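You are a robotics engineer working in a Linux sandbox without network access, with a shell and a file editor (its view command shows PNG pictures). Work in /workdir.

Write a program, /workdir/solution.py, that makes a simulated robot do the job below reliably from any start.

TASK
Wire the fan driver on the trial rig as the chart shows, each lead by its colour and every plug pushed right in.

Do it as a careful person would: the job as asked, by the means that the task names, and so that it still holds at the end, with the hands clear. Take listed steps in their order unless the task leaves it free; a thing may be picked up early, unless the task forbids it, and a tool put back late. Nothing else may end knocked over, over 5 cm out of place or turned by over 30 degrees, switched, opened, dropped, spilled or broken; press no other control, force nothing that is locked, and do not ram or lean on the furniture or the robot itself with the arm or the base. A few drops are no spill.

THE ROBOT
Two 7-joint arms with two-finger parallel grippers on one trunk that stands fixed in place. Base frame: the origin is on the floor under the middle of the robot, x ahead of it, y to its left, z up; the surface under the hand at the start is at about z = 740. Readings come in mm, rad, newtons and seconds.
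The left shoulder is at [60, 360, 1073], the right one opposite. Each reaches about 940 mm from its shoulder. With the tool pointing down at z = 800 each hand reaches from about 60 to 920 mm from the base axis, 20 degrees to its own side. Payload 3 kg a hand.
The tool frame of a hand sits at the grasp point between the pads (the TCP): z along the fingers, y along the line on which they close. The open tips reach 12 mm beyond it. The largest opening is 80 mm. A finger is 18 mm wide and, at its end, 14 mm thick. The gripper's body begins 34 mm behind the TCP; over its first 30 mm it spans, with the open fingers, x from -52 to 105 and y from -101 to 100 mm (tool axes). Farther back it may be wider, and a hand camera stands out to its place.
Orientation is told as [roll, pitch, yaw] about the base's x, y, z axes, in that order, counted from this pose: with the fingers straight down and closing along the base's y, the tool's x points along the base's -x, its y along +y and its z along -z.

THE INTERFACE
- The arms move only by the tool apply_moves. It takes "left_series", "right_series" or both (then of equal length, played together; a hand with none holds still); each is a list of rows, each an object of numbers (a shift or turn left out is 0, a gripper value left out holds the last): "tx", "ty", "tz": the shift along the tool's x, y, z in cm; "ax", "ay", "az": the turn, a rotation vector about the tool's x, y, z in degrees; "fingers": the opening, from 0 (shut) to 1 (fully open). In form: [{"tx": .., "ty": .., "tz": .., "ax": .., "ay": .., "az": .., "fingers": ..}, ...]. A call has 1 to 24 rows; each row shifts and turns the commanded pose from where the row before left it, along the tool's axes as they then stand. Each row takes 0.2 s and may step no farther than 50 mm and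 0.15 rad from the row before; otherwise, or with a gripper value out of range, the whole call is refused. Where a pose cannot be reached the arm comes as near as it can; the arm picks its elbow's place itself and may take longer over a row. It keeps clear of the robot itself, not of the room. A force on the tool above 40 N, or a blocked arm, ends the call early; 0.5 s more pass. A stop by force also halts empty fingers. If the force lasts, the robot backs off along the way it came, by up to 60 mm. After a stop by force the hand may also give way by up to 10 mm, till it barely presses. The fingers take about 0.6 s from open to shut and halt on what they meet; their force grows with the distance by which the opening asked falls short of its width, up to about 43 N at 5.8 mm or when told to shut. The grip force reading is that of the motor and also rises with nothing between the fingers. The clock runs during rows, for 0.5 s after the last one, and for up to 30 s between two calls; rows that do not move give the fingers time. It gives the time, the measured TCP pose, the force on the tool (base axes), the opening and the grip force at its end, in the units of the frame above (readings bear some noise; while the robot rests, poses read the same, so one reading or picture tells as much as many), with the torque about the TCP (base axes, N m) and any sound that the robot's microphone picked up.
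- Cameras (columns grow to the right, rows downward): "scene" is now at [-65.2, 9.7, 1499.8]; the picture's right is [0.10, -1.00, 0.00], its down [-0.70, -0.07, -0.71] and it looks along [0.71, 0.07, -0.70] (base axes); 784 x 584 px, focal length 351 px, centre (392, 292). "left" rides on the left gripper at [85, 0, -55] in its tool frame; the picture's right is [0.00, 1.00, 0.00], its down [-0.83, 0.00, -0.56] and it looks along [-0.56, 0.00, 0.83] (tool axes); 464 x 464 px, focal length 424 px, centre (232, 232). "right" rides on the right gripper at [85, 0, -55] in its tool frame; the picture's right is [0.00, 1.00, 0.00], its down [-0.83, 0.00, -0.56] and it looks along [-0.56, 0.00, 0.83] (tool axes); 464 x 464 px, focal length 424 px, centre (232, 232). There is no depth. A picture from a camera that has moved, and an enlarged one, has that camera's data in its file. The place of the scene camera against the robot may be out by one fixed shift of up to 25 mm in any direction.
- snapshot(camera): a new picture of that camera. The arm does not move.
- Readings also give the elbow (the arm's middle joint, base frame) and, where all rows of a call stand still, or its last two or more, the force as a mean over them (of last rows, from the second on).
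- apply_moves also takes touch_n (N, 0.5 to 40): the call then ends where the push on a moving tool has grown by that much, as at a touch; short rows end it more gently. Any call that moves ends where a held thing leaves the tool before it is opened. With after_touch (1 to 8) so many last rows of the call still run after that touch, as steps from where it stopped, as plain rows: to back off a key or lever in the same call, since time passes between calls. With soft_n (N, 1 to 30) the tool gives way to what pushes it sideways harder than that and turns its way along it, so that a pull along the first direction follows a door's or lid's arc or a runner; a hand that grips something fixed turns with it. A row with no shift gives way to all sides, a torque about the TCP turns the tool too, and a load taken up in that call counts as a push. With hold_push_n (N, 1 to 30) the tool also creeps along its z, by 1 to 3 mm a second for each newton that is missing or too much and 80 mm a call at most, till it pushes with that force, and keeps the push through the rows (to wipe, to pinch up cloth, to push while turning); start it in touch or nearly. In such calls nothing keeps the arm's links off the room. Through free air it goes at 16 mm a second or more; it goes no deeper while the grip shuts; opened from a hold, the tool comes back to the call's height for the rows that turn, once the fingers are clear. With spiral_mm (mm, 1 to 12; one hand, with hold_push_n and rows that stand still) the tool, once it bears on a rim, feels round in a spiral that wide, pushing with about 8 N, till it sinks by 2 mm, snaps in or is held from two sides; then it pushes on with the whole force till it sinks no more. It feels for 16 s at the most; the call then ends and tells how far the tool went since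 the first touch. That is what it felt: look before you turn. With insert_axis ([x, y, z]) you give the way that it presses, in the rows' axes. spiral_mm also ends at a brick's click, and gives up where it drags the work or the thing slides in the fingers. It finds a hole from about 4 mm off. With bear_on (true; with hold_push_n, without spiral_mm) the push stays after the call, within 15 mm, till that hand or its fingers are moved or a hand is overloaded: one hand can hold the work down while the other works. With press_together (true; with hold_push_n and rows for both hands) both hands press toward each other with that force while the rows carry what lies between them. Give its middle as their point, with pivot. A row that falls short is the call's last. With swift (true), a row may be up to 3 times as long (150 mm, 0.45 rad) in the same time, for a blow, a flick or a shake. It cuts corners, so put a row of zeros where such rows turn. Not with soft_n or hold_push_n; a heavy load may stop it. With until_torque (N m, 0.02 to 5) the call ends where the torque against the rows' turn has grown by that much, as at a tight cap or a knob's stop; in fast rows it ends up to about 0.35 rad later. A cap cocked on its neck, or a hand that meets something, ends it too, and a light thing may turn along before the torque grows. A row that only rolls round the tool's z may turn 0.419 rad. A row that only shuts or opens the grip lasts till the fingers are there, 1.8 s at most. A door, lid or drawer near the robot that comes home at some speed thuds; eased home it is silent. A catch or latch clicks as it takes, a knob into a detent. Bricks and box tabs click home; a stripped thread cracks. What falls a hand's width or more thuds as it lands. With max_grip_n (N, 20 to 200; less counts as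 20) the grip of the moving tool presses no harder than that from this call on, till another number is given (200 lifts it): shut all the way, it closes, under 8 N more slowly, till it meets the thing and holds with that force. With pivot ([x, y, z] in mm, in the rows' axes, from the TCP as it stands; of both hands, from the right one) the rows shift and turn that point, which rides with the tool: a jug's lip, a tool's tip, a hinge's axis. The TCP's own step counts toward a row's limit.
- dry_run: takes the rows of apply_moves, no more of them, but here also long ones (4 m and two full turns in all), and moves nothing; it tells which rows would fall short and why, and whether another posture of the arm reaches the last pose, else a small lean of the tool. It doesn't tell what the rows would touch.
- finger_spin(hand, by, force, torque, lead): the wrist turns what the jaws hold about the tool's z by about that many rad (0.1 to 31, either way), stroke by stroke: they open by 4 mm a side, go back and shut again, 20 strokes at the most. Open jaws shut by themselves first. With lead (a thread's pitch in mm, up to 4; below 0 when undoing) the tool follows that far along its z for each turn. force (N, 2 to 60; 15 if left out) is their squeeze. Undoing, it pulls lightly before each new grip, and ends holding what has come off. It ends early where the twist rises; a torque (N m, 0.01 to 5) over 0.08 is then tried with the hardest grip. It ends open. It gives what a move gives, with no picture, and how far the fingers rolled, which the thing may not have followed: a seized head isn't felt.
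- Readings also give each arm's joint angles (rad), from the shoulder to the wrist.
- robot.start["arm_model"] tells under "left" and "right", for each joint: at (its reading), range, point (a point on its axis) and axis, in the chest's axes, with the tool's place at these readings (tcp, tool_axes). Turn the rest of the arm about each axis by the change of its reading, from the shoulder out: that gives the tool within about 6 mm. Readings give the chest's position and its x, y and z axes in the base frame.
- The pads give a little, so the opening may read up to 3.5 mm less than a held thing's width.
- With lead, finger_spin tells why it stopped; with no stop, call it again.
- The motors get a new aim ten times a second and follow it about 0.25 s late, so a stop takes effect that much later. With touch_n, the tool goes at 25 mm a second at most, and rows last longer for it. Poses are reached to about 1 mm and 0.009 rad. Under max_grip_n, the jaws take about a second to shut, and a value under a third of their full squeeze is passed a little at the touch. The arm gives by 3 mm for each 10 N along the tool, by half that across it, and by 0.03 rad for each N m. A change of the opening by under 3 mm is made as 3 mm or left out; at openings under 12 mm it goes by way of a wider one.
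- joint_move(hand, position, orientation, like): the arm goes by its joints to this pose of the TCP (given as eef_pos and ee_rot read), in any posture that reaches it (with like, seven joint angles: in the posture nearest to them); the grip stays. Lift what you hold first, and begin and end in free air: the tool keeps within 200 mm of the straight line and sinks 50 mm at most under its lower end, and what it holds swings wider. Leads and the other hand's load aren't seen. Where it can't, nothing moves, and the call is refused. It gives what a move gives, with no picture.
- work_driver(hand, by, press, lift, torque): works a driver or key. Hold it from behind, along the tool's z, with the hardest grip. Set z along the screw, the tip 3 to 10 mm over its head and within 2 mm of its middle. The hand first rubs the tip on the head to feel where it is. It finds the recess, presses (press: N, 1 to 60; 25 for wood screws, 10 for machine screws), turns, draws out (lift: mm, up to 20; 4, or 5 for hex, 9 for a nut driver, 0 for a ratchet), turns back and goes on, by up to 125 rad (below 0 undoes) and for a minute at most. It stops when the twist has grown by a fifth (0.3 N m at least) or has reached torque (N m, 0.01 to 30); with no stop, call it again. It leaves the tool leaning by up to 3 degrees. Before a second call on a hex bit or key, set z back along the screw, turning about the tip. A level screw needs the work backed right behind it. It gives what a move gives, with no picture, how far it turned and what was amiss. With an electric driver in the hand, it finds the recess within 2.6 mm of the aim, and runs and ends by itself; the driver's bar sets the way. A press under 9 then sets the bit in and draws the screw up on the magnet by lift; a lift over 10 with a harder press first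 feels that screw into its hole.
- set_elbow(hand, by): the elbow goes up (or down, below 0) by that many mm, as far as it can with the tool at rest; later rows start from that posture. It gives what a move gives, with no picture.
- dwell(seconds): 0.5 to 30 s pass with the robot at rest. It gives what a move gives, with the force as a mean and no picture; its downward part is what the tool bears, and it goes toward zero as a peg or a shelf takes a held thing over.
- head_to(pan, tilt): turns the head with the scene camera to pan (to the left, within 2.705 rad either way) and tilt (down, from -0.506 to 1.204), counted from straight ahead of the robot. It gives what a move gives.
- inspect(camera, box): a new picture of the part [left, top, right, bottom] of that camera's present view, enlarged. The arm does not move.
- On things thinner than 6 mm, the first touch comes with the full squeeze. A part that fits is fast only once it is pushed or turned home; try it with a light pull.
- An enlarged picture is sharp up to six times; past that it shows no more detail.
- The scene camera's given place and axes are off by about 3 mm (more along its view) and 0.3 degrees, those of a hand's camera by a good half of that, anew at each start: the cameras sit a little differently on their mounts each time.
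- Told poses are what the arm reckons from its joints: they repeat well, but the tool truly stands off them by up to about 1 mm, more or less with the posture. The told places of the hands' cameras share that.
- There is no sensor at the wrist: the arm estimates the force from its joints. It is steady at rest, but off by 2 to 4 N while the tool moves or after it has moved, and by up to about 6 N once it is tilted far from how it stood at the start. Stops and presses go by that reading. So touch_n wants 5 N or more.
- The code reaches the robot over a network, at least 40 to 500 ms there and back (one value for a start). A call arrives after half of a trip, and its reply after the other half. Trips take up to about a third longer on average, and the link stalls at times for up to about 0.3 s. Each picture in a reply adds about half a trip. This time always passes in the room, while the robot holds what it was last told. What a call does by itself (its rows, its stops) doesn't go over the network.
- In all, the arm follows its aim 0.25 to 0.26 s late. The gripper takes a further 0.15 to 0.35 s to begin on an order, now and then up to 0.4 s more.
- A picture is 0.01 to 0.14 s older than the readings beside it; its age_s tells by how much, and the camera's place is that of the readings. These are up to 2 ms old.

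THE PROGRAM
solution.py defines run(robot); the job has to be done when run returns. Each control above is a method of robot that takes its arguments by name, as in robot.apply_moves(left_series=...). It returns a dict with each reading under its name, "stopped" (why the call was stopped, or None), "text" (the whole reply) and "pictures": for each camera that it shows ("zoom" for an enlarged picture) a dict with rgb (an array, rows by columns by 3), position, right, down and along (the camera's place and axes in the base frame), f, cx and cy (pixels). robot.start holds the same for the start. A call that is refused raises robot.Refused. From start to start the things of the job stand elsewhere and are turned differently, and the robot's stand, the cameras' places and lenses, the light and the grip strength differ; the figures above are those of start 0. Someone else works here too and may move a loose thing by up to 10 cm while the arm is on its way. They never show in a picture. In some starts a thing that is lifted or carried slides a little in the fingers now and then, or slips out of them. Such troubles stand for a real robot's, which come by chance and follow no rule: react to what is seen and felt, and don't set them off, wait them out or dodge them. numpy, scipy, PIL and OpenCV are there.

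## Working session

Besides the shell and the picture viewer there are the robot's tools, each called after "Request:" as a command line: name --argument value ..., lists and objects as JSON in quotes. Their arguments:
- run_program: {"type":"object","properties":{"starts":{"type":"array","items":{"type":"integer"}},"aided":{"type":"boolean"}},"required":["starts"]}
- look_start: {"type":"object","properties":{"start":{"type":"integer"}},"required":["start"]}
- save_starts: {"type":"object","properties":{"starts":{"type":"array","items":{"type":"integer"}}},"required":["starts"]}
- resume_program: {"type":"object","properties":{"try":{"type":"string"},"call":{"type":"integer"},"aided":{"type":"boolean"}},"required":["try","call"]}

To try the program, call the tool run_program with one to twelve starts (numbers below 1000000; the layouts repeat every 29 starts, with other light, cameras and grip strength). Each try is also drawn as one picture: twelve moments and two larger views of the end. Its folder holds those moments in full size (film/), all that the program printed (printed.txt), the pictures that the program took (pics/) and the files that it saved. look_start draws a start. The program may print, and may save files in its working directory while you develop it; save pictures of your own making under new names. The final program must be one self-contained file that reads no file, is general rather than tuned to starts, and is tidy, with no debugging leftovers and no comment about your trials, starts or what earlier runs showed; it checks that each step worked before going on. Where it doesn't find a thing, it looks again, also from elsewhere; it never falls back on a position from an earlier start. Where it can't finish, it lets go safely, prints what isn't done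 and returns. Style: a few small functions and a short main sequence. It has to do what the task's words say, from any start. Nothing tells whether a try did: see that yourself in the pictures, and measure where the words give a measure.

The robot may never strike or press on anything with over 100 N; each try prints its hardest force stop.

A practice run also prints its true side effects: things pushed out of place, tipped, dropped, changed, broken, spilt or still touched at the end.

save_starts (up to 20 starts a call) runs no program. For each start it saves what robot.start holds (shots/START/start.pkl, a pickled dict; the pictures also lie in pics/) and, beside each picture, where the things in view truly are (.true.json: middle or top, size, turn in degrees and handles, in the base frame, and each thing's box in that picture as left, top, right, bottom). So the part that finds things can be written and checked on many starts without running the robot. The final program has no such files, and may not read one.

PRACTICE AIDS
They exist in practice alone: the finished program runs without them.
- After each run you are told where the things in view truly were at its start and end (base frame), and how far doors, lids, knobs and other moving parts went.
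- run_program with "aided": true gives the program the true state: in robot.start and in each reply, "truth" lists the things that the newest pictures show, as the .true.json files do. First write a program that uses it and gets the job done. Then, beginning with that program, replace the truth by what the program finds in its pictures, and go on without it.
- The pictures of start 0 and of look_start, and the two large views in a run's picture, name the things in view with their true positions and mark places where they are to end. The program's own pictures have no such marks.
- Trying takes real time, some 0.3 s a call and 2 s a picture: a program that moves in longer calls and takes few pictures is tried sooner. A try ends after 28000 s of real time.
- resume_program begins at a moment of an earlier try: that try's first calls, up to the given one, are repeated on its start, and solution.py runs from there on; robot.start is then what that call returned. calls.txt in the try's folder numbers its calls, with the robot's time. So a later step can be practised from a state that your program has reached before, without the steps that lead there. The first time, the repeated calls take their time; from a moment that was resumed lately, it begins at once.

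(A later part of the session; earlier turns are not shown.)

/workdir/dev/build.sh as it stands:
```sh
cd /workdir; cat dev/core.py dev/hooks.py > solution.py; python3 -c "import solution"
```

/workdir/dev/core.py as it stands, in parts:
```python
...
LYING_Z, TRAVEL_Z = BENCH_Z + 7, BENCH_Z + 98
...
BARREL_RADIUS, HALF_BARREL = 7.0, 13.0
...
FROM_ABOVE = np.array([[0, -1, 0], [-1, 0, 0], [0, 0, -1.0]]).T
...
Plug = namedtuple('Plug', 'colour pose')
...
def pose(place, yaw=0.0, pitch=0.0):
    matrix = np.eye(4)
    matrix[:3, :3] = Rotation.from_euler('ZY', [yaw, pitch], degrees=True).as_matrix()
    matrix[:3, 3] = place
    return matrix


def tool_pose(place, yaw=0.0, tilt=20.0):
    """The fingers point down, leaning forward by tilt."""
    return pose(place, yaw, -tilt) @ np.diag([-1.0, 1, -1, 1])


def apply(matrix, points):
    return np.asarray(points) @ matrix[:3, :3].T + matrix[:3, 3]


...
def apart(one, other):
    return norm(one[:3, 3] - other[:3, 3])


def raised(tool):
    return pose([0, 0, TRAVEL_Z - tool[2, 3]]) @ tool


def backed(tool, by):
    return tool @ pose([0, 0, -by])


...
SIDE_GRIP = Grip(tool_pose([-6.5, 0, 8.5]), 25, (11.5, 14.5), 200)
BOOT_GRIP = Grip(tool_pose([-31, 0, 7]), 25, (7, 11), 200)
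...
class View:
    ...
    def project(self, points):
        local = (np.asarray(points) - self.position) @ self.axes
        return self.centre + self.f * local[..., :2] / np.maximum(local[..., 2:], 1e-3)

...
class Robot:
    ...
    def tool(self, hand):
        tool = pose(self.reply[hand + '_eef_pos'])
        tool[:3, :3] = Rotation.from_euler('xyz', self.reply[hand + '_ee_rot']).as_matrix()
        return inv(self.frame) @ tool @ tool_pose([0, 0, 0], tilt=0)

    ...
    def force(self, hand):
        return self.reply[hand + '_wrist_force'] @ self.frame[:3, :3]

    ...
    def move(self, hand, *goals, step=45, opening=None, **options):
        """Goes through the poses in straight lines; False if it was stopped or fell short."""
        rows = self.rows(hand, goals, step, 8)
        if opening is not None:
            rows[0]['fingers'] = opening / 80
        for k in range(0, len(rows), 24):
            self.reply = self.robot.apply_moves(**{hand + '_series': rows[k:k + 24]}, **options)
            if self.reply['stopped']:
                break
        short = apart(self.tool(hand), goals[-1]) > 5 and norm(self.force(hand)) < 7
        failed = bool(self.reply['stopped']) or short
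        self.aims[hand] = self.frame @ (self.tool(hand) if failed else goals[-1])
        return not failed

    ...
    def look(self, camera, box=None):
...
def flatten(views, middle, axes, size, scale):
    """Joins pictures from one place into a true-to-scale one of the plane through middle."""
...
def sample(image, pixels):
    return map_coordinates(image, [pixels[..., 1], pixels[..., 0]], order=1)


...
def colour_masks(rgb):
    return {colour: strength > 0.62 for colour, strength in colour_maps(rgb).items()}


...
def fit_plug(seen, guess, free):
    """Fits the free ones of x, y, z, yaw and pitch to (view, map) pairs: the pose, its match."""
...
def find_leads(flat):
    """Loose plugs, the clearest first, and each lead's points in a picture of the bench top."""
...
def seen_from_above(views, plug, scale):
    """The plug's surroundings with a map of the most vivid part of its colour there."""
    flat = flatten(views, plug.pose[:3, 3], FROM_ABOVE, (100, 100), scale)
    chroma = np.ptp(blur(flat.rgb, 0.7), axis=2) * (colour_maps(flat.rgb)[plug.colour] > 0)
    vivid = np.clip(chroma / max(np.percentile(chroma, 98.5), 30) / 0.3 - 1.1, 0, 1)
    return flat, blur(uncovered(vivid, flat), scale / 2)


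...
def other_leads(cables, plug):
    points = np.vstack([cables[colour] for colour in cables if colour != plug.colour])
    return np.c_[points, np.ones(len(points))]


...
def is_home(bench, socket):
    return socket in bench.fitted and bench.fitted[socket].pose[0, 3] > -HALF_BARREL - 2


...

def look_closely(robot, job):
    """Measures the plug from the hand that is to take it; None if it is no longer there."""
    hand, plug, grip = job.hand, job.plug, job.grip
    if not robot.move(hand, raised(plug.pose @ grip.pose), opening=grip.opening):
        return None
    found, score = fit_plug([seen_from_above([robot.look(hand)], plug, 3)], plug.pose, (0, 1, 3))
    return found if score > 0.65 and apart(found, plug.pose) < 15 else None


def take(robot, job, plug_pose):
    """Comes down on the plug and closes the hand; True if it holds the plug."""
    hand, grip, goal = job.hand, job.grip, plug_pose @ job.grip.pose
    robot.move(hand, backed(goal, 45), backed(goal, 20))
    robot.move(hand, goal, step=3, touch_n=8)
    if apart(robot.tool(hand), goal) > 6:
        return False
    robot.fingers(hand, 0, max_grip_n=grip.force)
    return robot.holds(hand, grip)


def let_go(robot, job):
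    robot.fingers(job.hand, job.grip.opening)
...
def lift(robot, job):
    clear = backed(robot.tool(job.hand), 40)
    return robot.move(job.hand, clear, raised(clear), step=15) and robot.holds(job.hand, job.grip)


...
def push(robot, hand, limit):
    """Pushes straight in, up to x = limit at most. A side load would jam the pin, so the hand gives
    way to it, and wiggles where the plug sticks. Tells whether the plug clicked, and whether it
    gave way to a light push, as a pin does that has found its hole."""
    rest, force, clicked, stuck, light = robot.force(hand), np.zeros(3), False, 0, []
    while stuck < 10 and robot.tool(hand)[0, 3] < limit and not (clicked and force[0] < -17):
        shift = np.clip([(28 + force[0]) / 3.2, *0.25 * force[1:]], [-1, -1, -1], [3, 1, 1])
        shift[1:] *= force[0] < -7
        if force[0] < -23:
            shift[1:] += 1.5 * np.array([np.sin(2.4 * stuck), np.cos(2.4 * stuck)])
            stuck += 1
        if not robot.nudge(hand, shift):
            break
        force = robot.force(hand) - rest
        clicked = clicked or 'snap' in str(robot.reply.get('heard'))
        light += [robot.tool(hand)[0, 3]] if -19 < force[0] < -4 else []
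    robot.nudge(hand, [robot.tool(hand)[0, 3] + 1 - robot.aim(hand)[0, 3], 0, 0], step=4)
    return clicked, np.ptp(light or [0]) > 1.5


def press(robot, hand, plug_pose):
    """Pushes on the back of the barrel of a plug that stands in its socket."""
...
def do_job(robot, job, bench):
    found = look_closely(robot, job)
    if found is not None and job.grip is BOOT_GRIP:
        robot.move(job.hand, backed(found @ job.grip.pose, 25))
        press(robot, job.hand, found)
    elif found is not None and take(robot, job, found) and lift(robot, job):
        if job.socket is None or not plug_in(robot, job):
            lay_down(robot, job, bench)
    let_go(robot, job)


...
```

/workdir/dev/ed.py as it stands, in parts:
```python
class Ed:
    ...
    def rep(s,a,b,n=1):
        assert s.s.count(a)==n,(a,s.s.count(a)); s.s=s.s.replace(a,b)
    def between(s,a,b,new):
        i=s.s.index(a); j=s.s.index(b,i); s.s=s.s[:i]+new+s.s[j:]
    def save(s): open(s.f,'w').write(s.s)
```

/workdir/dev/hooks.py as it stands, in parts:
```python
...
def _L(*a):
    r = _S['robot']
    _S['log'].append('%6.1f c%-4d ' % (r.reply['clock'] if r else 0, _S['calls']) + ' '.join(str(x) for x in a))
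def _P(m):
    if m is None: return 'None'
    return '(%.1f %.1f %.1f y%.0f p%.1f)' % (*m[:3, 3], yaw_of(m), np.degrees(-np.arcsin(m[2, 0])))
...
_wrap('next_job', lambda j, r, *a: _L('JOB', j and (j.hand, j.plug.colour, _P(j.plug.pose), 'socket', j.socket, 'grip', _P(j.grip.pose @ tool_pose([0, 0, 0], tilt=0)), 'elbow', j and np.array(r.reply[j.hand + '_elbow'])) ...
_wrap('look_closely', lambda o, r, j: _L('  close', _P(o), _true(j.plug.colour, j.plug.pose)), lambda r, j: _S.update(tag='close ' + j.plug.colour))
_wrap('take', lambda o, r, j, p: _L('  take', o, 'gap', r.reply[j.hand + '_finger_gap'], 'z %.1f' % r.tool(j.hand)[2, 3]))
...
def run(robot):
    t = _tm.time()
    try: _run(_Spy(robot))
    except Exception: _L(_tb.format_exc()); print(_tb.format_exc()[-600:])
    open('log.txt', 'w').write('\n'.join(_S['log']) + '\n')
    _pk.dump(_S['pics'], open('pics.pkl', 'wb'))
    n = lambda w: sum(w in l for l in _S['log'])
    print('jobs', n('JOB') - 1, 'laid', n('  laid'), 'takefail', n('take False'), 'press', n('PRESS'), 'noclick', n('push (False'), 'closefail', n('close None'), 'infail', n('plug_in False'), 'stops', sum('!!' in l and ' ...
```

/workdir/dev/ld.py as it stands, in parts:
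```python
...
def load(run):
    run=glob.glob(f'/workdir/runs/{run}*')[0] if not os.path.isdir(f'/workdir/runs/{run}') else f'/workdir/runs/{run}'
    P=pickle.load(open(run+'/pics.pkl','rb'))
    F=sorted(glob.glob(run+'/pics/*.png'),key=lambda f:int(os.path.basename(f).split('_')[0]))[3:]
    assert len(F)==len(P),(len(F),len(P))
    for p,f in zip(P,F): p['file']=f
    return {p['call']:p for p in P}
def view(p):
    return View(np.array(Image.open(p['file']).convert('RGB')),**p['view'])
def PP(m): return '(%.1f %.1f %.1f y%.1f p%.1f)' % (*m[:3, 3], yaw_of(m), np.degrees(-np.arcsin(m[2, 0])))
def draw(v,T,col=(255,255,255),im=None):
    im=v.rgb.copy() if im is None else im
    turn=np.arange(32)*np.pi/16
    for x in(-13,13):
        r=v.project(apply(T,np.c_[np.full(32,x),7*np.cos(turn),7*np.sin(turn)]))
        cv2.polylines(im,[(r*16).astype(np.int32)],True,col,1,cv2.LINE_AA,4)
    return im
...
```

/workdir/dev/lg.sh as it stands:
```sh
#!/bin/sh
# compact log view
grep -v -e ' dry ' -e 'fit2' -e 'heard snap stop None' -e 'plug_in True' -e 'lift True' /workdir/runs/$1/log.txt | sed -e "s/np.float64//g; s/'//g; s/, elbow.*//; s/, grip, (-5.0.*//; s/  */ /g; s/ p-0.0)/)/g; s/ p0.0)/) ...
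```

```bash
cd /workdir/dev; cat > t20.py <<'E'
from ld import *
P=load('017_start10')
print([ (c,p['camera']) for c,p in P.items() if 105<c<200])
ims=[]
for cs in ((108,109,110),(141,142,143),(196,197,198)):
    vs=[view(P[c]) for c in cs]
    flat=flatten(vs,(-100,0,LYING_Z),FROM_ABOVE,(1400,500),1)
    ims.append(flat.rgb)
Image.fromarray(np.vstack(ims)).save('a.png')
for c in (110,143,146,149,152,157,160,163):
    p=P[c]
    print(c,[(t['name'],np.round(apply(inv(p['frame']),t['centre']))) for t in p['truth'] if 'red' in t['name']])
E
python3 t20.py
```

```text
[(108, 'scene'), (109, 'scene'), (110, 'scene'), (114, 'right'), (121, 'right'), (124, 'right'), (141, 'scene'), (142, 'scene'), (143, 'scene'), (146, 'left'), (149, 'left'), (152, 'left'), (157, 'right'), (160, 'right'), (163, 'right'), (169, 'right'), (176, 'right'), (179, 'right'), (196, 'scene'), (197, 'scene'), (198, 'scene')]
110 [('red lead', array([-95., -54., 747.])), ('red plug', array([-176.,  125.,  748.])), ('red plug', array([-174., -265.,  747.]))]
143 [('red lead', array([-319., -476.,  939.])), ('red plug', array([-240., -405.,  752.])), ('red plug', array([-292., -565.,  966.]))]
146 [('red lead', array([-319., -475.,  939.])), ('red plug', array([-240., -404.,  752.])), ('red plug', array([-289., -560.,  965.]))]
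149 [('red lead', array([-319., -475.,  939.])), ('red plug', array([-240., -404.,  752.])), ('red plug', array([-289., -560.,  965.]))]
152 [('red lead', array([-319., -475.,  939.])), ('red plug', array([-240., -404.,  752.])), ('red plug', array([-289., -560.,  965.]))]
157 [('red lead', array([-245., -516.,  743.])), ('red plug', array([-247., -397.,  747.])), ('red plug', array([ -71., -463.,  747.]))]
160 [('red lead', array([-245., -516.,  743.])), ('red plug', array([-247., -397.,  747.])), ('red plug', array([ -71., -463.,  747.]))]
163 [('red lead', array([-245., -516.,  743.])), ('red plug', array([-247., -397.,  747.])), ('red plug', array([ -71., -463.,  747.]))]
```

View /workdir/dev/a.png

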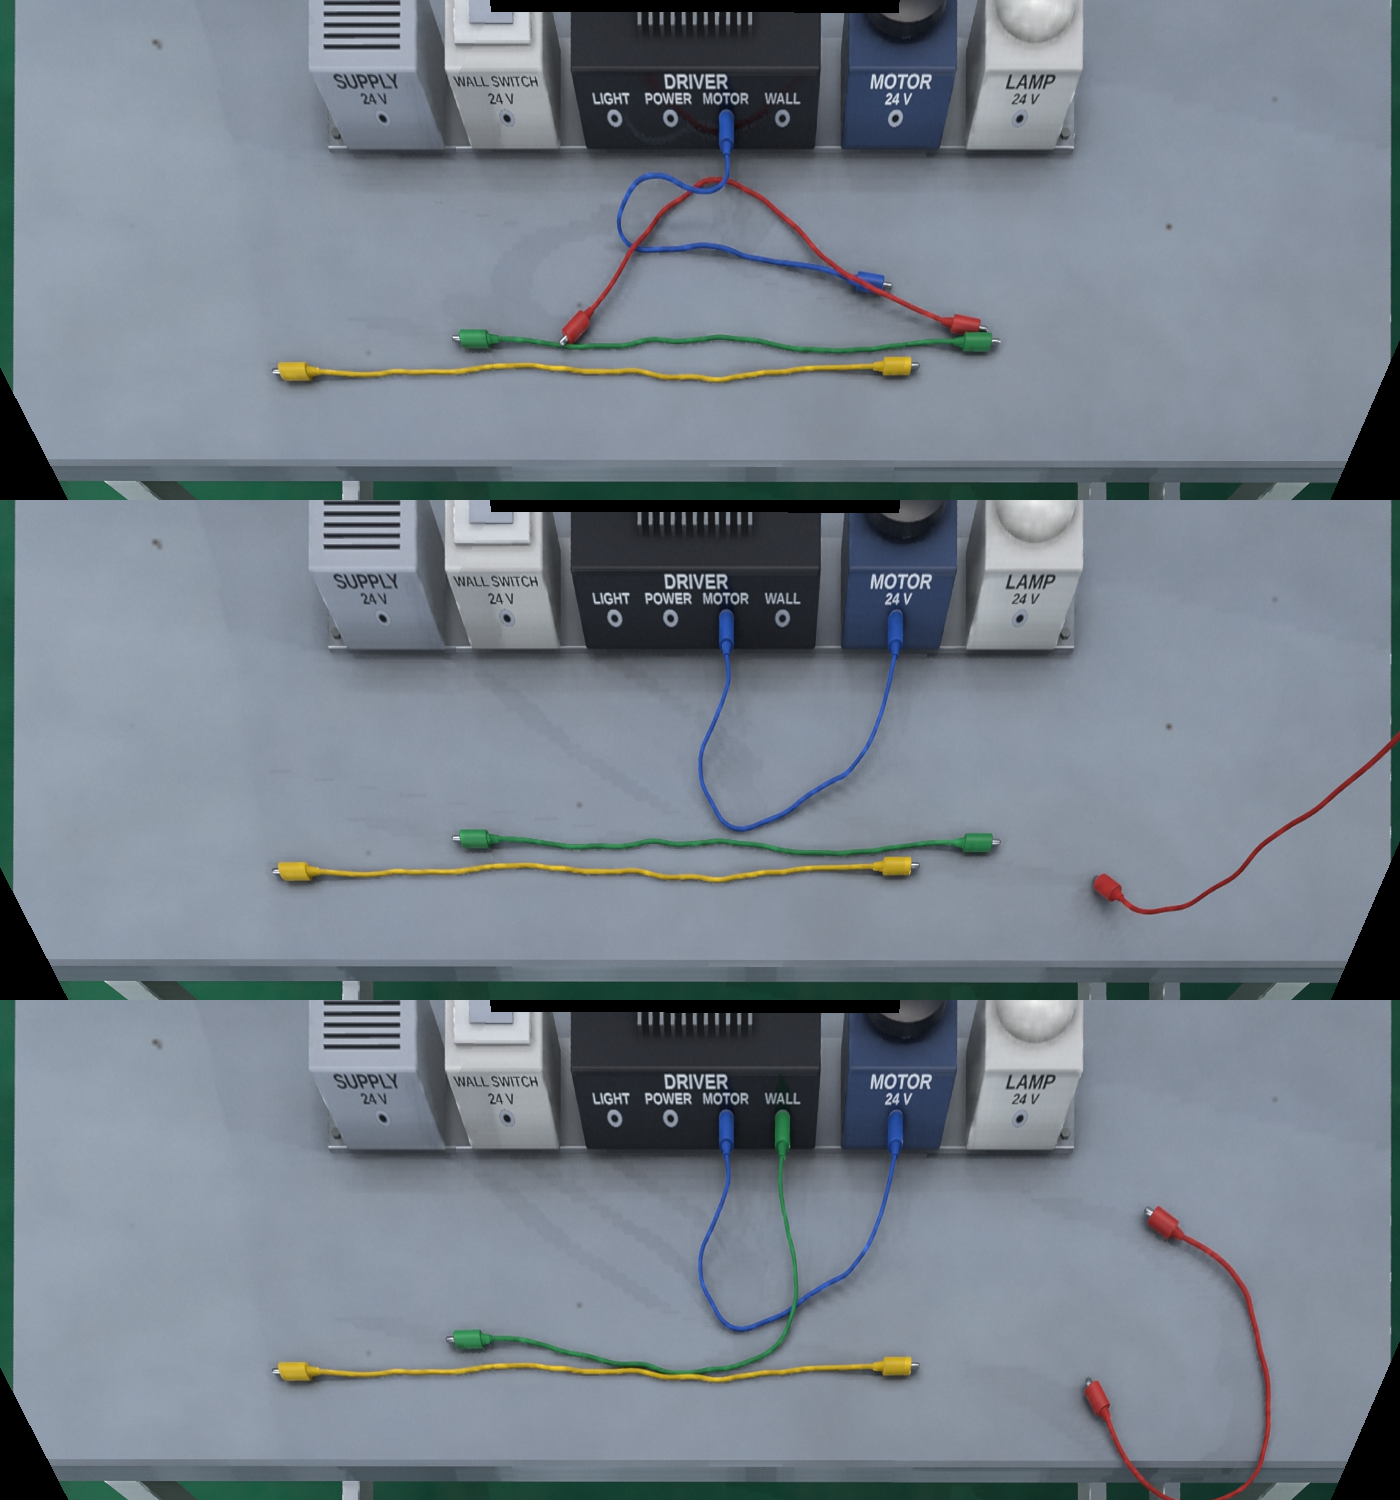

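```bash
cd /workdir/dev; cat > t21.py <<'E'
from ld import *
P=load('017_start10')
ims=[cv2.resize(view(P[c]).rgb,(464,464)) for c in (114,121,124,157)]
Image.fromarray(np.hstack(ims)).save('a.png')
for c in (114,121,124):
    p=P[c]
    print(c,PP(p['tool']['right']@tool_pose([0,0,0],tilt=0)),[(t['name'],np.round(apply(inv(p['frame']),t['centre']))) for t in p['truth'] if 'red' in t['name'] or 'blue' in t['name']])
E
python3 t21.py; ls ../runs/017_start10/film
```

```text
114 (-132.3 -162.4 837.2 y-89.8 p-19.9) [('red lead', array([-95., -54., 747.])), ('red plug', array([-176.,  125.,  748.])), ('red plug', array([-174., -265.,  747.])), ('blue lead', array([-87., -12., 757.])), ('blue plug', array([-11., -27., 774.])), ('blue plug', array([-131., -169.,  747.]))]
121 (-58.2 -161.8 837.4 y0.3 p-20.2) [('red lead', array([-95., -83., 791.])), ('red plug', array([-174.,  134.,  747.])), ('red plug', array([ -43., -225.,  754.])), ('blue lead', array([-124.,  -58.,  774.])), ('blue plug', array([-11., -27., 774.])), ('blue plug', array([ -50., -162.,  829.]))]
124 (-57.9 -216.8 837.3 y0.3 p-20.2) [('red lead', array([-117.,  -99.,  789.])), ('red plug', array([-176.,  128.,  747.])), ('red plug', array([ -51., -235.,  761.])), ('blue lead', array([-125.,  -95.,  774.])), ('blue plug', array([-11., -27., 774.])), ('blue plug', array([ -50., -217.,  829.]))]
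00_0s.png
01_18s.png
02_41s.png
03_72s.png
04_94s.png
05_117s.png
06_148s.png
07_184s.png
08_229s.png
09_300s.png
10_371s.png
11_447s.png
```

View /workdir/dev/a.png

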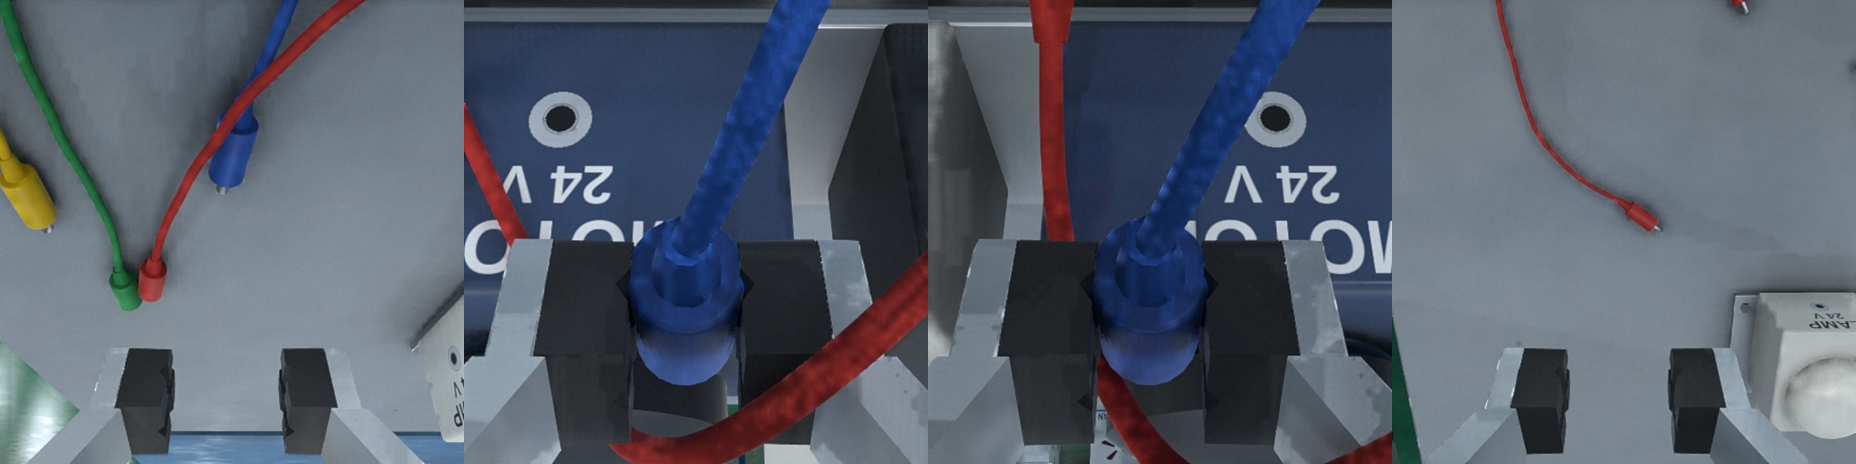

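```bash
cd /workdir; sh dev/lg.sh 017_start10 170 | awk '$1<135' | grep -e SURVEY -e JOB -e laid -e '!!'; cd dev; cat > t22.py <<'E'
import sys
from ld import *
P=load(sys.argv[1]); lo,hi=int(sys.argv[2]),int(sys.argv[3])
cs=[c for c,p in P.items() if p['camera']=='scene' and p['tag']=='survey' and lo<=c<=hi]
ims=[]
for k in range(0,len(cs)-2,3):
    vs=[view(P[c]) for c in cs[k:k+3]]
    flat=flatten(vs,(-130,0,LYING_Z),FROM_ABOVE,(1240,380),0.6)
    im=flat.rgb.copy(); cv2.putText(im,str(cs[k]),(5,20),0,0.7,(0,0,0),2); ims.append(im)
if len(ims)%2: ims.append(ims[0]*0)
Image.fromarray(np.vstack([np.hstack(ims[k:k+2]) for k in range(0,len(ims),2)])).save('a.png')
E
python3 t22.py 017_start10 0 400
```

```text
 29.4 c25 SURVEY r(-88 251 y95) r(-35 -258 y-84) y(-221 405 y90) y(-216 -197 y-89) g(-190 -276 y-90) g(-188 226 y89) b(-35 -164 y-78) b(-146 255 y103) | in 
 29.4 c26 JOB (right, blue, (-35.1 -163.9 y-78), socket, None, grip, (-0.0 -2.0 14.2 y90 p-20.0)
 49.0 c36 laid (-124.6 -163.6 748.6 y-85) gap 26.2
 54.1 c42 SURVEY r(-88 251 y96) r(-35 -258 y-83) y(-221 405 y90) y(-216 -196 y-89) g(-190 -276 y-90) g(-188 225 y89) b(-128 -166 y-88) b(-147 256 y107) | in 
 54.1 c43 JOB (right, red, (-35.2 -257.9 y-83), socket, None, grip, (-0.0 -2.0 14.2 y90 p-20.0)
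 71.3 c53 laid (-139.3 -237.3 748.7 y-85) gap 26.0
 76.1 c59 SURVEY r(-88 250 y101) r(-140 -239 y-89) y(-221 405 y90) y(-216 -196 y-89) g(-190 -276 y-90) g(-188 225 y89) b(-126 -167 y-91) b(-147 256 y107) | in 
 76.1 c60 JOB (left, red, (-87.7 250.2 y101), socket, None, grip, (-0.0 2.0 14.2 y-90 p-20.0)
 94.3 c70 laid (-154.1 130.6 748.0 y85 p-0.1) gap 26.0
 99.1 c76 SURVEY r(-158 -264 y-87) r(-153 133 y152) y(-221 405 y90) y(-216 -197 y-89) g(-190 -276 y-90) g(-188 225 y89) b(-125 -170 y-103) b(-145 257 y108) | in 
 99.1 c77 JOB (left, blue, (-145.2 257.0 y108), socket, 4, grip, (-6.5 0.0 8.5 y0 p-20.0)
```

View /workdir/dev/a.png

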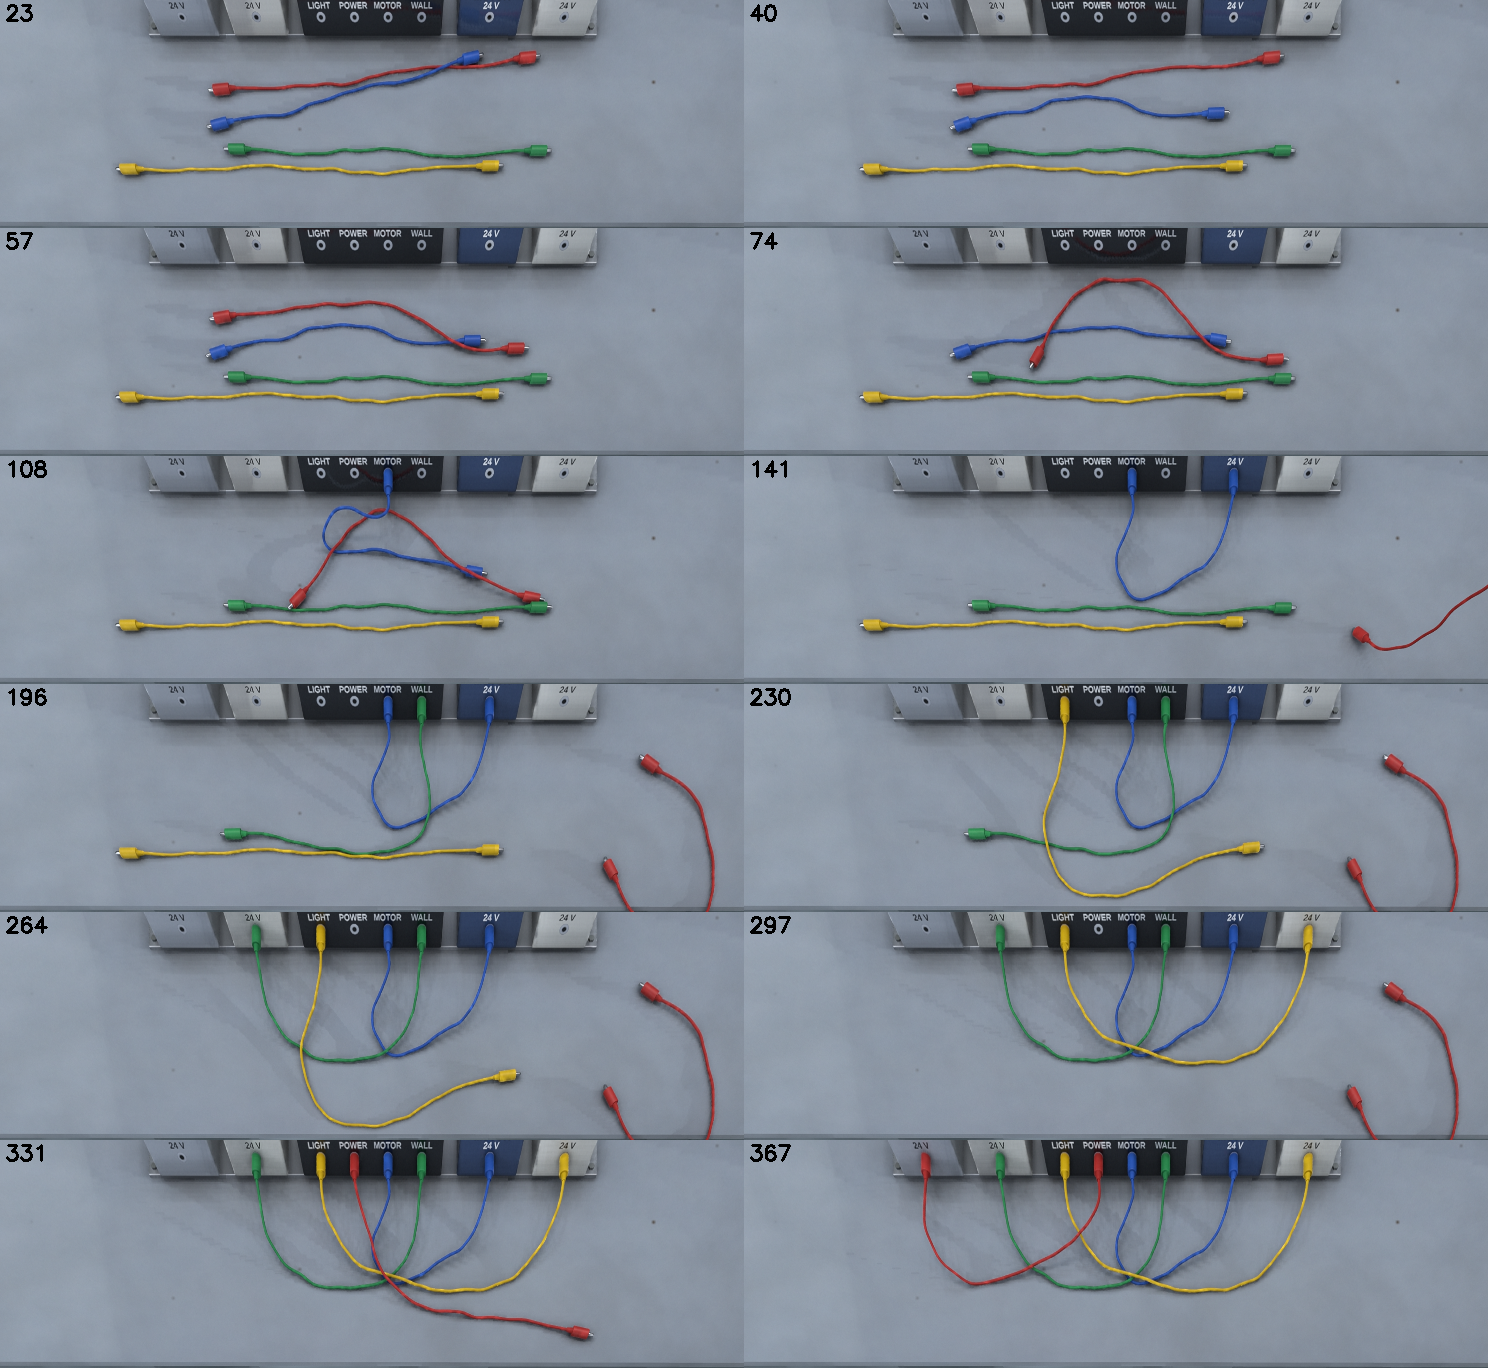

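```bash
cd /workdir/dev; python3 -c "
from PIL import Image
im=Image.open('../runs/017_start10/film/07_184s.png'); print(im.size); im.save('a.png')"
```

```text
(640, 400)
```

View /workdir/dev/a.png

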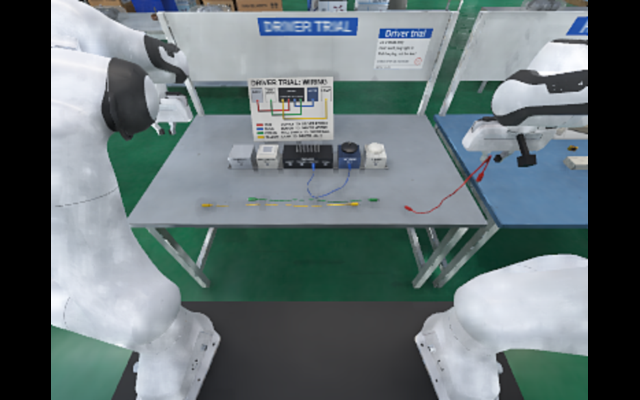

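```bash
cd /workdir/dev; cat > t23.py <<'E'
import sys,re
from ld import *
for run in sys.argv[1:]:
    P=load(run)
    log=open(f'../runs/{run}/log.txt').read().split('\n')
    out=[]
    for l in log:
        m=re.search(r"c(\d+) +JOB \('(\w+)', '(\w+)', '\((\S+) (\S+) (\S+) y(\S+) .*'socket', (\w+)",l)
        if not m: continue
        c=int(m[1]); cs=[k for k,p in P.items() if p['camera']=='scene' and p['tag']=='survey' and k<=c][-3:]
        vs=[view(P[k]) for k in cs]
        found,cab=find_leads(flatten(vs,(-150,0,LYING_Z),FROM_ABOVE,(1260,340),1))
        T=pose([float(m[4]),float(m[5]),float(m[6])],float(m[7]))
        q=apply(inv(T),other_leads(cab,Plug(m[3],T))[:,:3])
        d=np.hypot(np.maximum(abs(q[:,0]+2)-22,0),q[:,1]).min()
        out.append('%s%s:%.0f'%(m[3][0],m[8][0],d))
    print(run,' '.join(out))
E
python3 t23.py 017_start1 017_start6 017_start10 017_start11 017_start12 017_start15 014_start1 014_start6 014_start10 014_start15 013_start3
```

```text
017_start1 bN:85 bN:168 b4:1 r3:29 y2:71 g5:28 b6:90 r0:52 g1:36 y7:214
017_start6 bN:7 rN:20 bN:75 rN:72 b4:34 g5:25 y2:41 r3:23 r0:99 g1:34 y7:189 b6:24
017_start10 bN:4 rN:93 rN:40 b4:33 b6:0 g5:44 y2:137 g1:85 y7:109 r3:132 r0:123
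017_start11 bN:66 rN:53 b4:28 y2:44 g1:93 r0:64 rN:3 r3:51 y7:44 gN:16 g5:49 bN:10 b6:68
017_start12 rN:31 gN:0 gN:57 rN:79 r3:53 g1:24 g5:36 b6:48 y2:42 y7:134 b4:23 r0:216
017_start15 bN:15 rN:0 gN:66 bN:99 rN:27 b4:59 r3:33 r0:36 y2:59 g1:3 g5:30 b6:24 b6:103 y7:146
014_start1 bN:85 bN:168 bN:170 b4:12 y2:72 g5:28 g1:30 r0:130 g5:44 g5:44 bN:188 y7:179 rN:9 r3:51 r3:62
014_start6 bN:6 rN:19 bN:73 rN:73 y2:33 y2:89 y2:90 r3:62 r3:52 b4:30 g5:37 b6:53 r0:58 g1:49 y7:231
014_start10 bN:3 rN:93 rN:42 rN:45 r3:36 b6:64 b4:48 g5:43 rN:91 r0:40 y2:136 g1:54 y7:77
014_start15 bN:15 rN:11 gN:68 bN:101 rN:29 bN:102 b4:53 r3:21 r0:40 g1:1 g5:27 b6:27 y2:60 y7:147
013_start3 gN:3 gN:48 rN:161 g5:39 b6:42 b6:28 b6:28 g1:64 r3:123 y2:105 b4:2 y7:141 y7:105 y7:105 r0:3 r0:193 r0:193 g1:173 gN:168 g1:161 gN:162 g1:159 gN:158 gN:150 g1:119
```

```bash
cd /workdir/dev; cat > t24.py <<'E'
import sys,re
from ld import *
ims=[]
for run,idx in (('017_start1',2),('017_start15',9),('014_start15',9),('013_start3',10),('013_start3',14),('017_start11',6),('017_start12',1),('017_start15',1),('017_start10',0)):
    P=load(run)
    cs=[int(re.search(r'c(\d+)',l)[1]) for l in open(f'../runs/{run}/log.txt') if 'JOB (' in l]
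    c=cs[idx]
    hs=[k for k,p in P.items() if p['camera']!='scene' and c<k<cs[idx+1]]
    a=cv2.resize(view(P[hs[0]]).rgb,(300,300)); b=cv2.resize(view(P[hs[-1]]).rgb,(300,300))
    cv2.putText(a,f'{run} {c}',(5,20),0,0.6,(255,255,255),2)
    ims.append(np.vstack([a,b]))
ims.append(ims[0]*0)
Image.fromarray(np.vstack([np.hstack(ims[:5]),np.hstack(ims[5:])])).save('a.png')
E
python3 t24.py
```

```text
(no output)
```

View /workdir/dev/a.png

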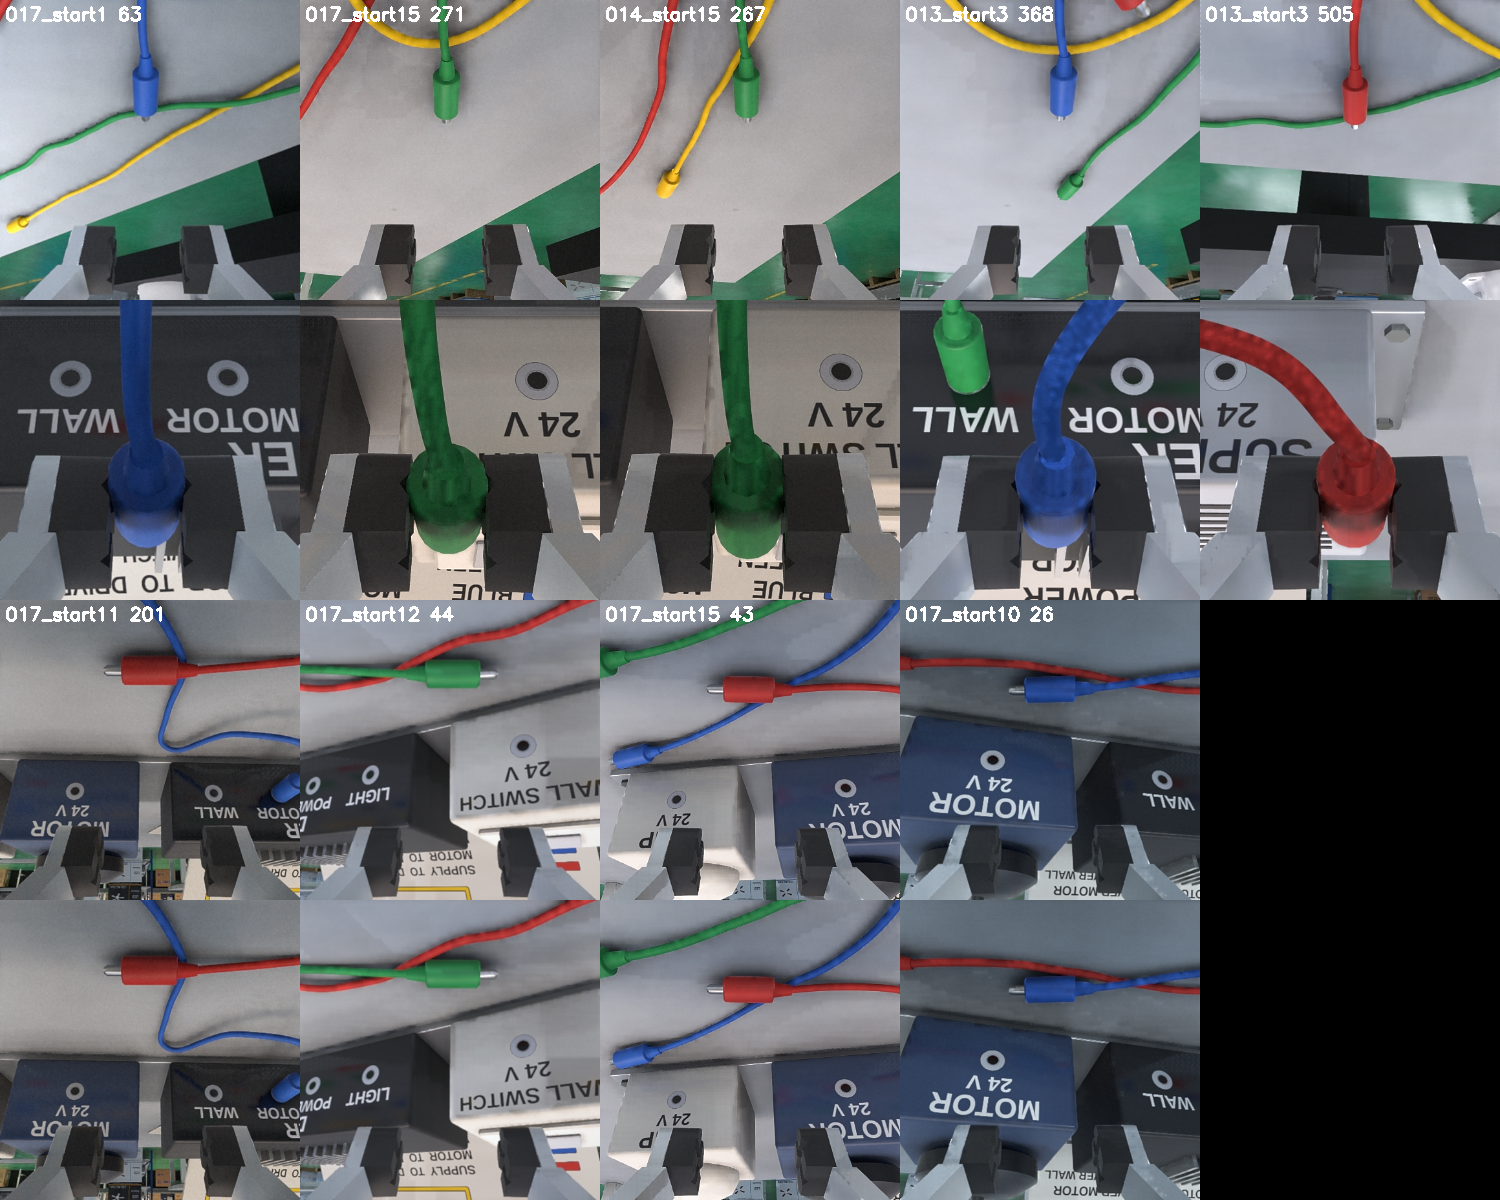

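```bash
cd /workdir/dev; cat > e30.py <<'E'
from ed import Ed
e=Ed('core.py')
e.rep("short = apart(self.tool(hand), goals[-1]) > 5 and norm(self.force(hand)) < 7","short = apart(self.tool(hand), goals[-1]) > 5 + 0.5 * norm(self.force(hand))")
e.rep("""    while stuck < 10 and robot.tool(hand)[0, 3] < limit and not (clicked and force[0] < -17):
""","""    while stuck < 10 and robot.tool(hand)[0, 3] < limit:
""")
e.rep("""        clicked = clicked or 'snap'""","""        if clicked and force[0] < -17:
            break
        clicked = clicked or 'snap'""")
e.rep("> -HALF_BARREL - 2\n","> -HALF_BARREL - 1.7\n")
e.between("def look_closely(","def take(",'''def look_closely(robot, job):
    """Measures the plug from the hand that is to take it: its pose, or None if it is no longer
    there, and whether another lead lies over it."""
    hand, plug, grip = job.hand, job.plug, job.grip
    if not robot.move(hand, raised(plug.pose @ grip.pose), opening=grip.opening):
        return None, False
    flat, vivid = seen_from_above([robot.look(hand)], plug, 3)
    found, score = fit_plug([(flat, vivid)], plug.pose, (0, 1, 3))
    others = sum(mask for colour, mask in colour_masks(flat.rgb).items() if colour != plug.colour)
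    spine = flat.project(apply(found, [(x, 0, 3) for x in range(-16, 11)]))
    return found if score > 0.65 and apart(found, plug.pose) < 15 else None, sample(others, spine).sum() > 2


def comb(robot, hand, plug_pose):
    """Draws the open fingers along a plug to sweep off a lead that would be caught between them."""
    start, end = (plug_pose @ pose([x, 0, 2]) @ SIDE_GRIP.pose for x in (-45, 55))
    if robot.move(hand, raised(start), backed(start, 25), opening=32):
        robot.move(hand, start, end, step=5, touch_n=8)


''')
e.rep("""    found = look_closely(robot, job)
    if found is not None and job.grip is BOOT_GRIP:
        robot.move(job.hand, backed(found @ job.grip.pose, 25))
        press(robot, job.hand, found)
    elif found is not None and take(robot, job, found) and lift(robot, job):
""","""    found, covered = look_closely(robot, job)
    if found is None:
        return
    if job.grip is BOOT_GRIP:
        robot.move(job.hand, backed(found @ job.grip.pose, 25))
        press(robot, job.hand, found)
    elif job.grip is SIDE_GRIP and covered:
        comb(robot, job.hand, found)
    elif take(robot, job, found) and lift(robot, job):
""")
e.save()
e=Ed('hooks.py')
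e.rep("_L('  close', _P(o), _true","_L('  close', _P(o[0]), 'COVERED' * bool(o[1]), _true")
e.rep("'closefail'","'covered', n('COVERED'), 'closefail'")
e.save()
E
python3 e30.py; cat ed.py; cat > t25.py <<'E'
import sys,re
from ld import *
for run in sys.argv[1:]:
    P=load(run); out=[]
    for l in open(f'../runs/{run}/log.txt'):
        m=re.search(r"c(\d+) +JOB \('(\w+)', '(\w+)', '\((\S+) (\S+) (\S+) y(\S+) .*'socket', (\w+)",l)
        if not m: continue
        c=int(m[1]); k=[k for k,p in P.items() if p['camera']!='scene' and k>c][0]
        plug=Plug(m[3],pose([float(m[4]),float(m[5]),float(m[6])],float(m[7])))
        flat,vivid=seen_from_above([view(P[k])],plug,3)
        found,score=fit_plug([(flat,vivid)],plug.pose,(0,1,3))
        others = sum(mask for colour, mask in colour_masks(flat.rgb).items() if colour != plug.colour)
        spine = flat.project(apply(found, [(x, 0, 3) for x in range(-16, 11)]))
        out.append(int(sample(others,spine).sum()))
    print(run,out)
E
python3 t25.py 017_start1 017_start6 017_start10 017_start11 017_start12 017_start15 014_start1 014_start6 014_start10 014_start15; sh build.sh
```

```text
class Ed:
    def __init__(s,f='core.py'): s.f=f; s.s=open(f).read()
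    def rep(s,a,b,n=1):
        assert s.s.count(a)==n,(a,s.s.count(a)); s.s=s.s.replace(a,b)
    def between(s,a,b,new):
        i=s.s.index(a); j=s.s.index(b,i); s.s=s.s[:i]+new+s.s[j:]
    def save(s): open(s.f,'w').write(s.s)
017_start1 [0, 0, 0, 0, 0, 0, 0, 0, 0, 0]
017_start6 [0, 0, 0, 0, 0, 0, 0, 0, 0, 0, 0, 0]
017_start10 [0, 0, 0, 0, 0, 0, 0, 0, 0, 0, 0]
017_start11 [0, 0, 0, 0, 0, 0, 0, 0, 0, 0, 0, 0, 0]
017_start12 [0, 0, 0, 0, 0, 0, 0, 0, 0, 0, 0, 0]
017_start15 [0, 0, 0, 0, 0, 0, 0, 0, 0, 0, 0, 0, 0, 0]
014_start1 [0, 0, 0, 0, 0, 0, 0, 0, 0, 0, 0, 0, 0, 0, 0]
014_start6 [0, 0, 0, 0, 0, 0, 0, 0, 0, 0, 0, 0, 0, 0, 0]
014_start10 [0, 0, 0, 0, 0, 0, 0, 0, 0, 0, 0, 0, 0]
014_start15 [0, 0, 0, 0, 0, 0, 0, 0, 0, 0, 0, 0, 0, 0]
```

```bash
cd /workdir/dev; cat > t26.py <<'E'
from ld import *
P=load('017_start10')
plug=Plug('blue',pose([-132,-169,747],-90))
flat,vivid=seen_from_above([view(P[114])],plug,3)
found,score=fit_plug([(flat,vivid)],plug.pose,(0,1,3))
im=draw(flat,found)
for p in flat.project(apply(found,[(x,0,3) for x in range(-25,11,3)])): cv2.circle(im,tuple(int(v) for v in p),1,(255,255,0),-1)
m=colour_masks(flat.rgb)['red']
Image.fromarray(cv2.resize(np.hstack([im,np.dstack([m*255]*3).astype(np.uint8)]),None,fx=2,fy=2)).save('a.png')
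E
python3 t26.py
```

```text
(no output)
```

View /workdir/dev/a.png

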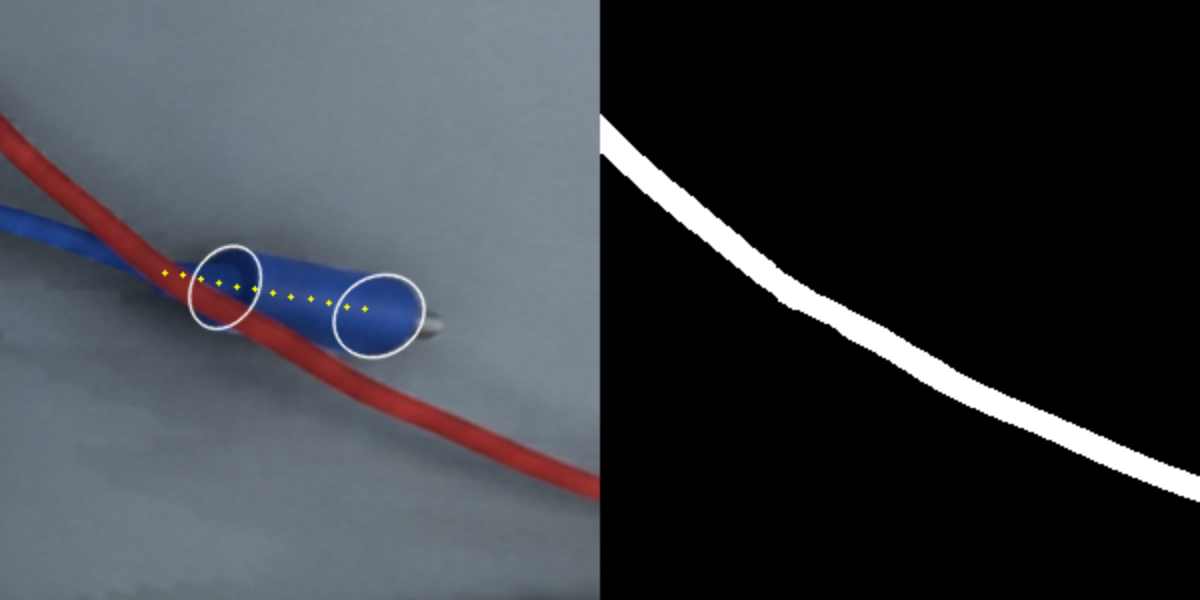

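```bash
cd /workdir/dev; sed -i 's/\[(x, 0, 3) for x in range(-16, 11)\]/[(x, 0, 1) for x in range(-28, 13)]/' t25.py core.py; python3 t25.py 017_start1 017_start6 017_start10 017_start11 017_start12 017_start15 014_start1 014_start6 014_start10 014_start15; sh build.sh; grep -n "def look_closely" -A22 core.py
```

```text
017_start1 [0, 0, 0, 0, 0, 0, 0, 0, 0, 0]
017_start6 [0, 0, 0, 0, 0, 0, 0, 0, 0, 0, 0, 0]
017_start10 [0, 0, 0, 0, 10, 0, 0, 0, 0, 0, 0]
017_start11 [0, 0, 0, 0, 0, 0, 0, 0, 0, 0, 0, 0, 0]
017_start12 [0, 0, 0, 0, 0, 0, 0, 0, 0, 0, 0, 0]
017_start15 [0, 0, 0, 0, 0, 0, 0, 0, 0, 0, 0, 0, 0, 0]
014_start1 [0, 0, 0, 0, 0, 0, 0, 0, 0, 0, 0, 0, 0, 0, 0]
014_start6 [0, 0, 0, 0, 0, 0, 0, 0, 0, 0, 0, 0, 0, 0, 0]
014_start10 [0, 0, 0, 0, 0, 0, 0, 0, 0, 0, 0, 0, 0]
014_start15 [0, 0, 0, 0, 0, 0, 0, 0, 0, 0, 0, 0, 0, 0]
618:def look_closely(robot, job):
619-    """Measures the plug from the hand that is to take it: its pose, or None if it is no longer
620-    there, and whether another lead lies over it."""
621-    hand, plug, grip = job.hand, job.plug, job.grip
622-    if not robot.move(hand, raised(plug.pose @ grip.pose), opening=grip.opening):
623-        return None, False
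624-    flat, vivid = seen_from_above([robot.look(hand)], plug, 3)
625-    found, score = fit_plug([(flat, vivid)], plug.pose, (0, 1, 3))
626-    others = sum(mask for colour, mask in colour_masks(flat.rgb).items() if colour != plug.colour)
627-    spine = flat.project(apply(found, [(x, 0, 1) for x in range(-28, 13)]))
628-    return found if score > 0.65 and apart(found, plug.pose) < 15 else None, sample(others, spine).sum() > 2
629-
630-
631-def comb(robot, hand, plug_pose):
632-    """Draws the open fingers along a plug to sweep off a lead that would be caught between them."""
633-    start, end = (plug_pose @ pose([x, 0, 2]) @ SIDE_GRIP.pose for x in (-45, 55))
634-    if robot.move(hand, raised(start), backed(start, 25), opening=32):
635-        robot.move(hand, start, end, step=5, touch_n=8)
636-
637-
638-def take(robot, job, plug_pose):
639-    """Comes down on the plug and closes the hand; True if it holds the plug."""
640-    hand, grip, goal = job.hand, job.grip, plug_pose @ job.grip.pose
```

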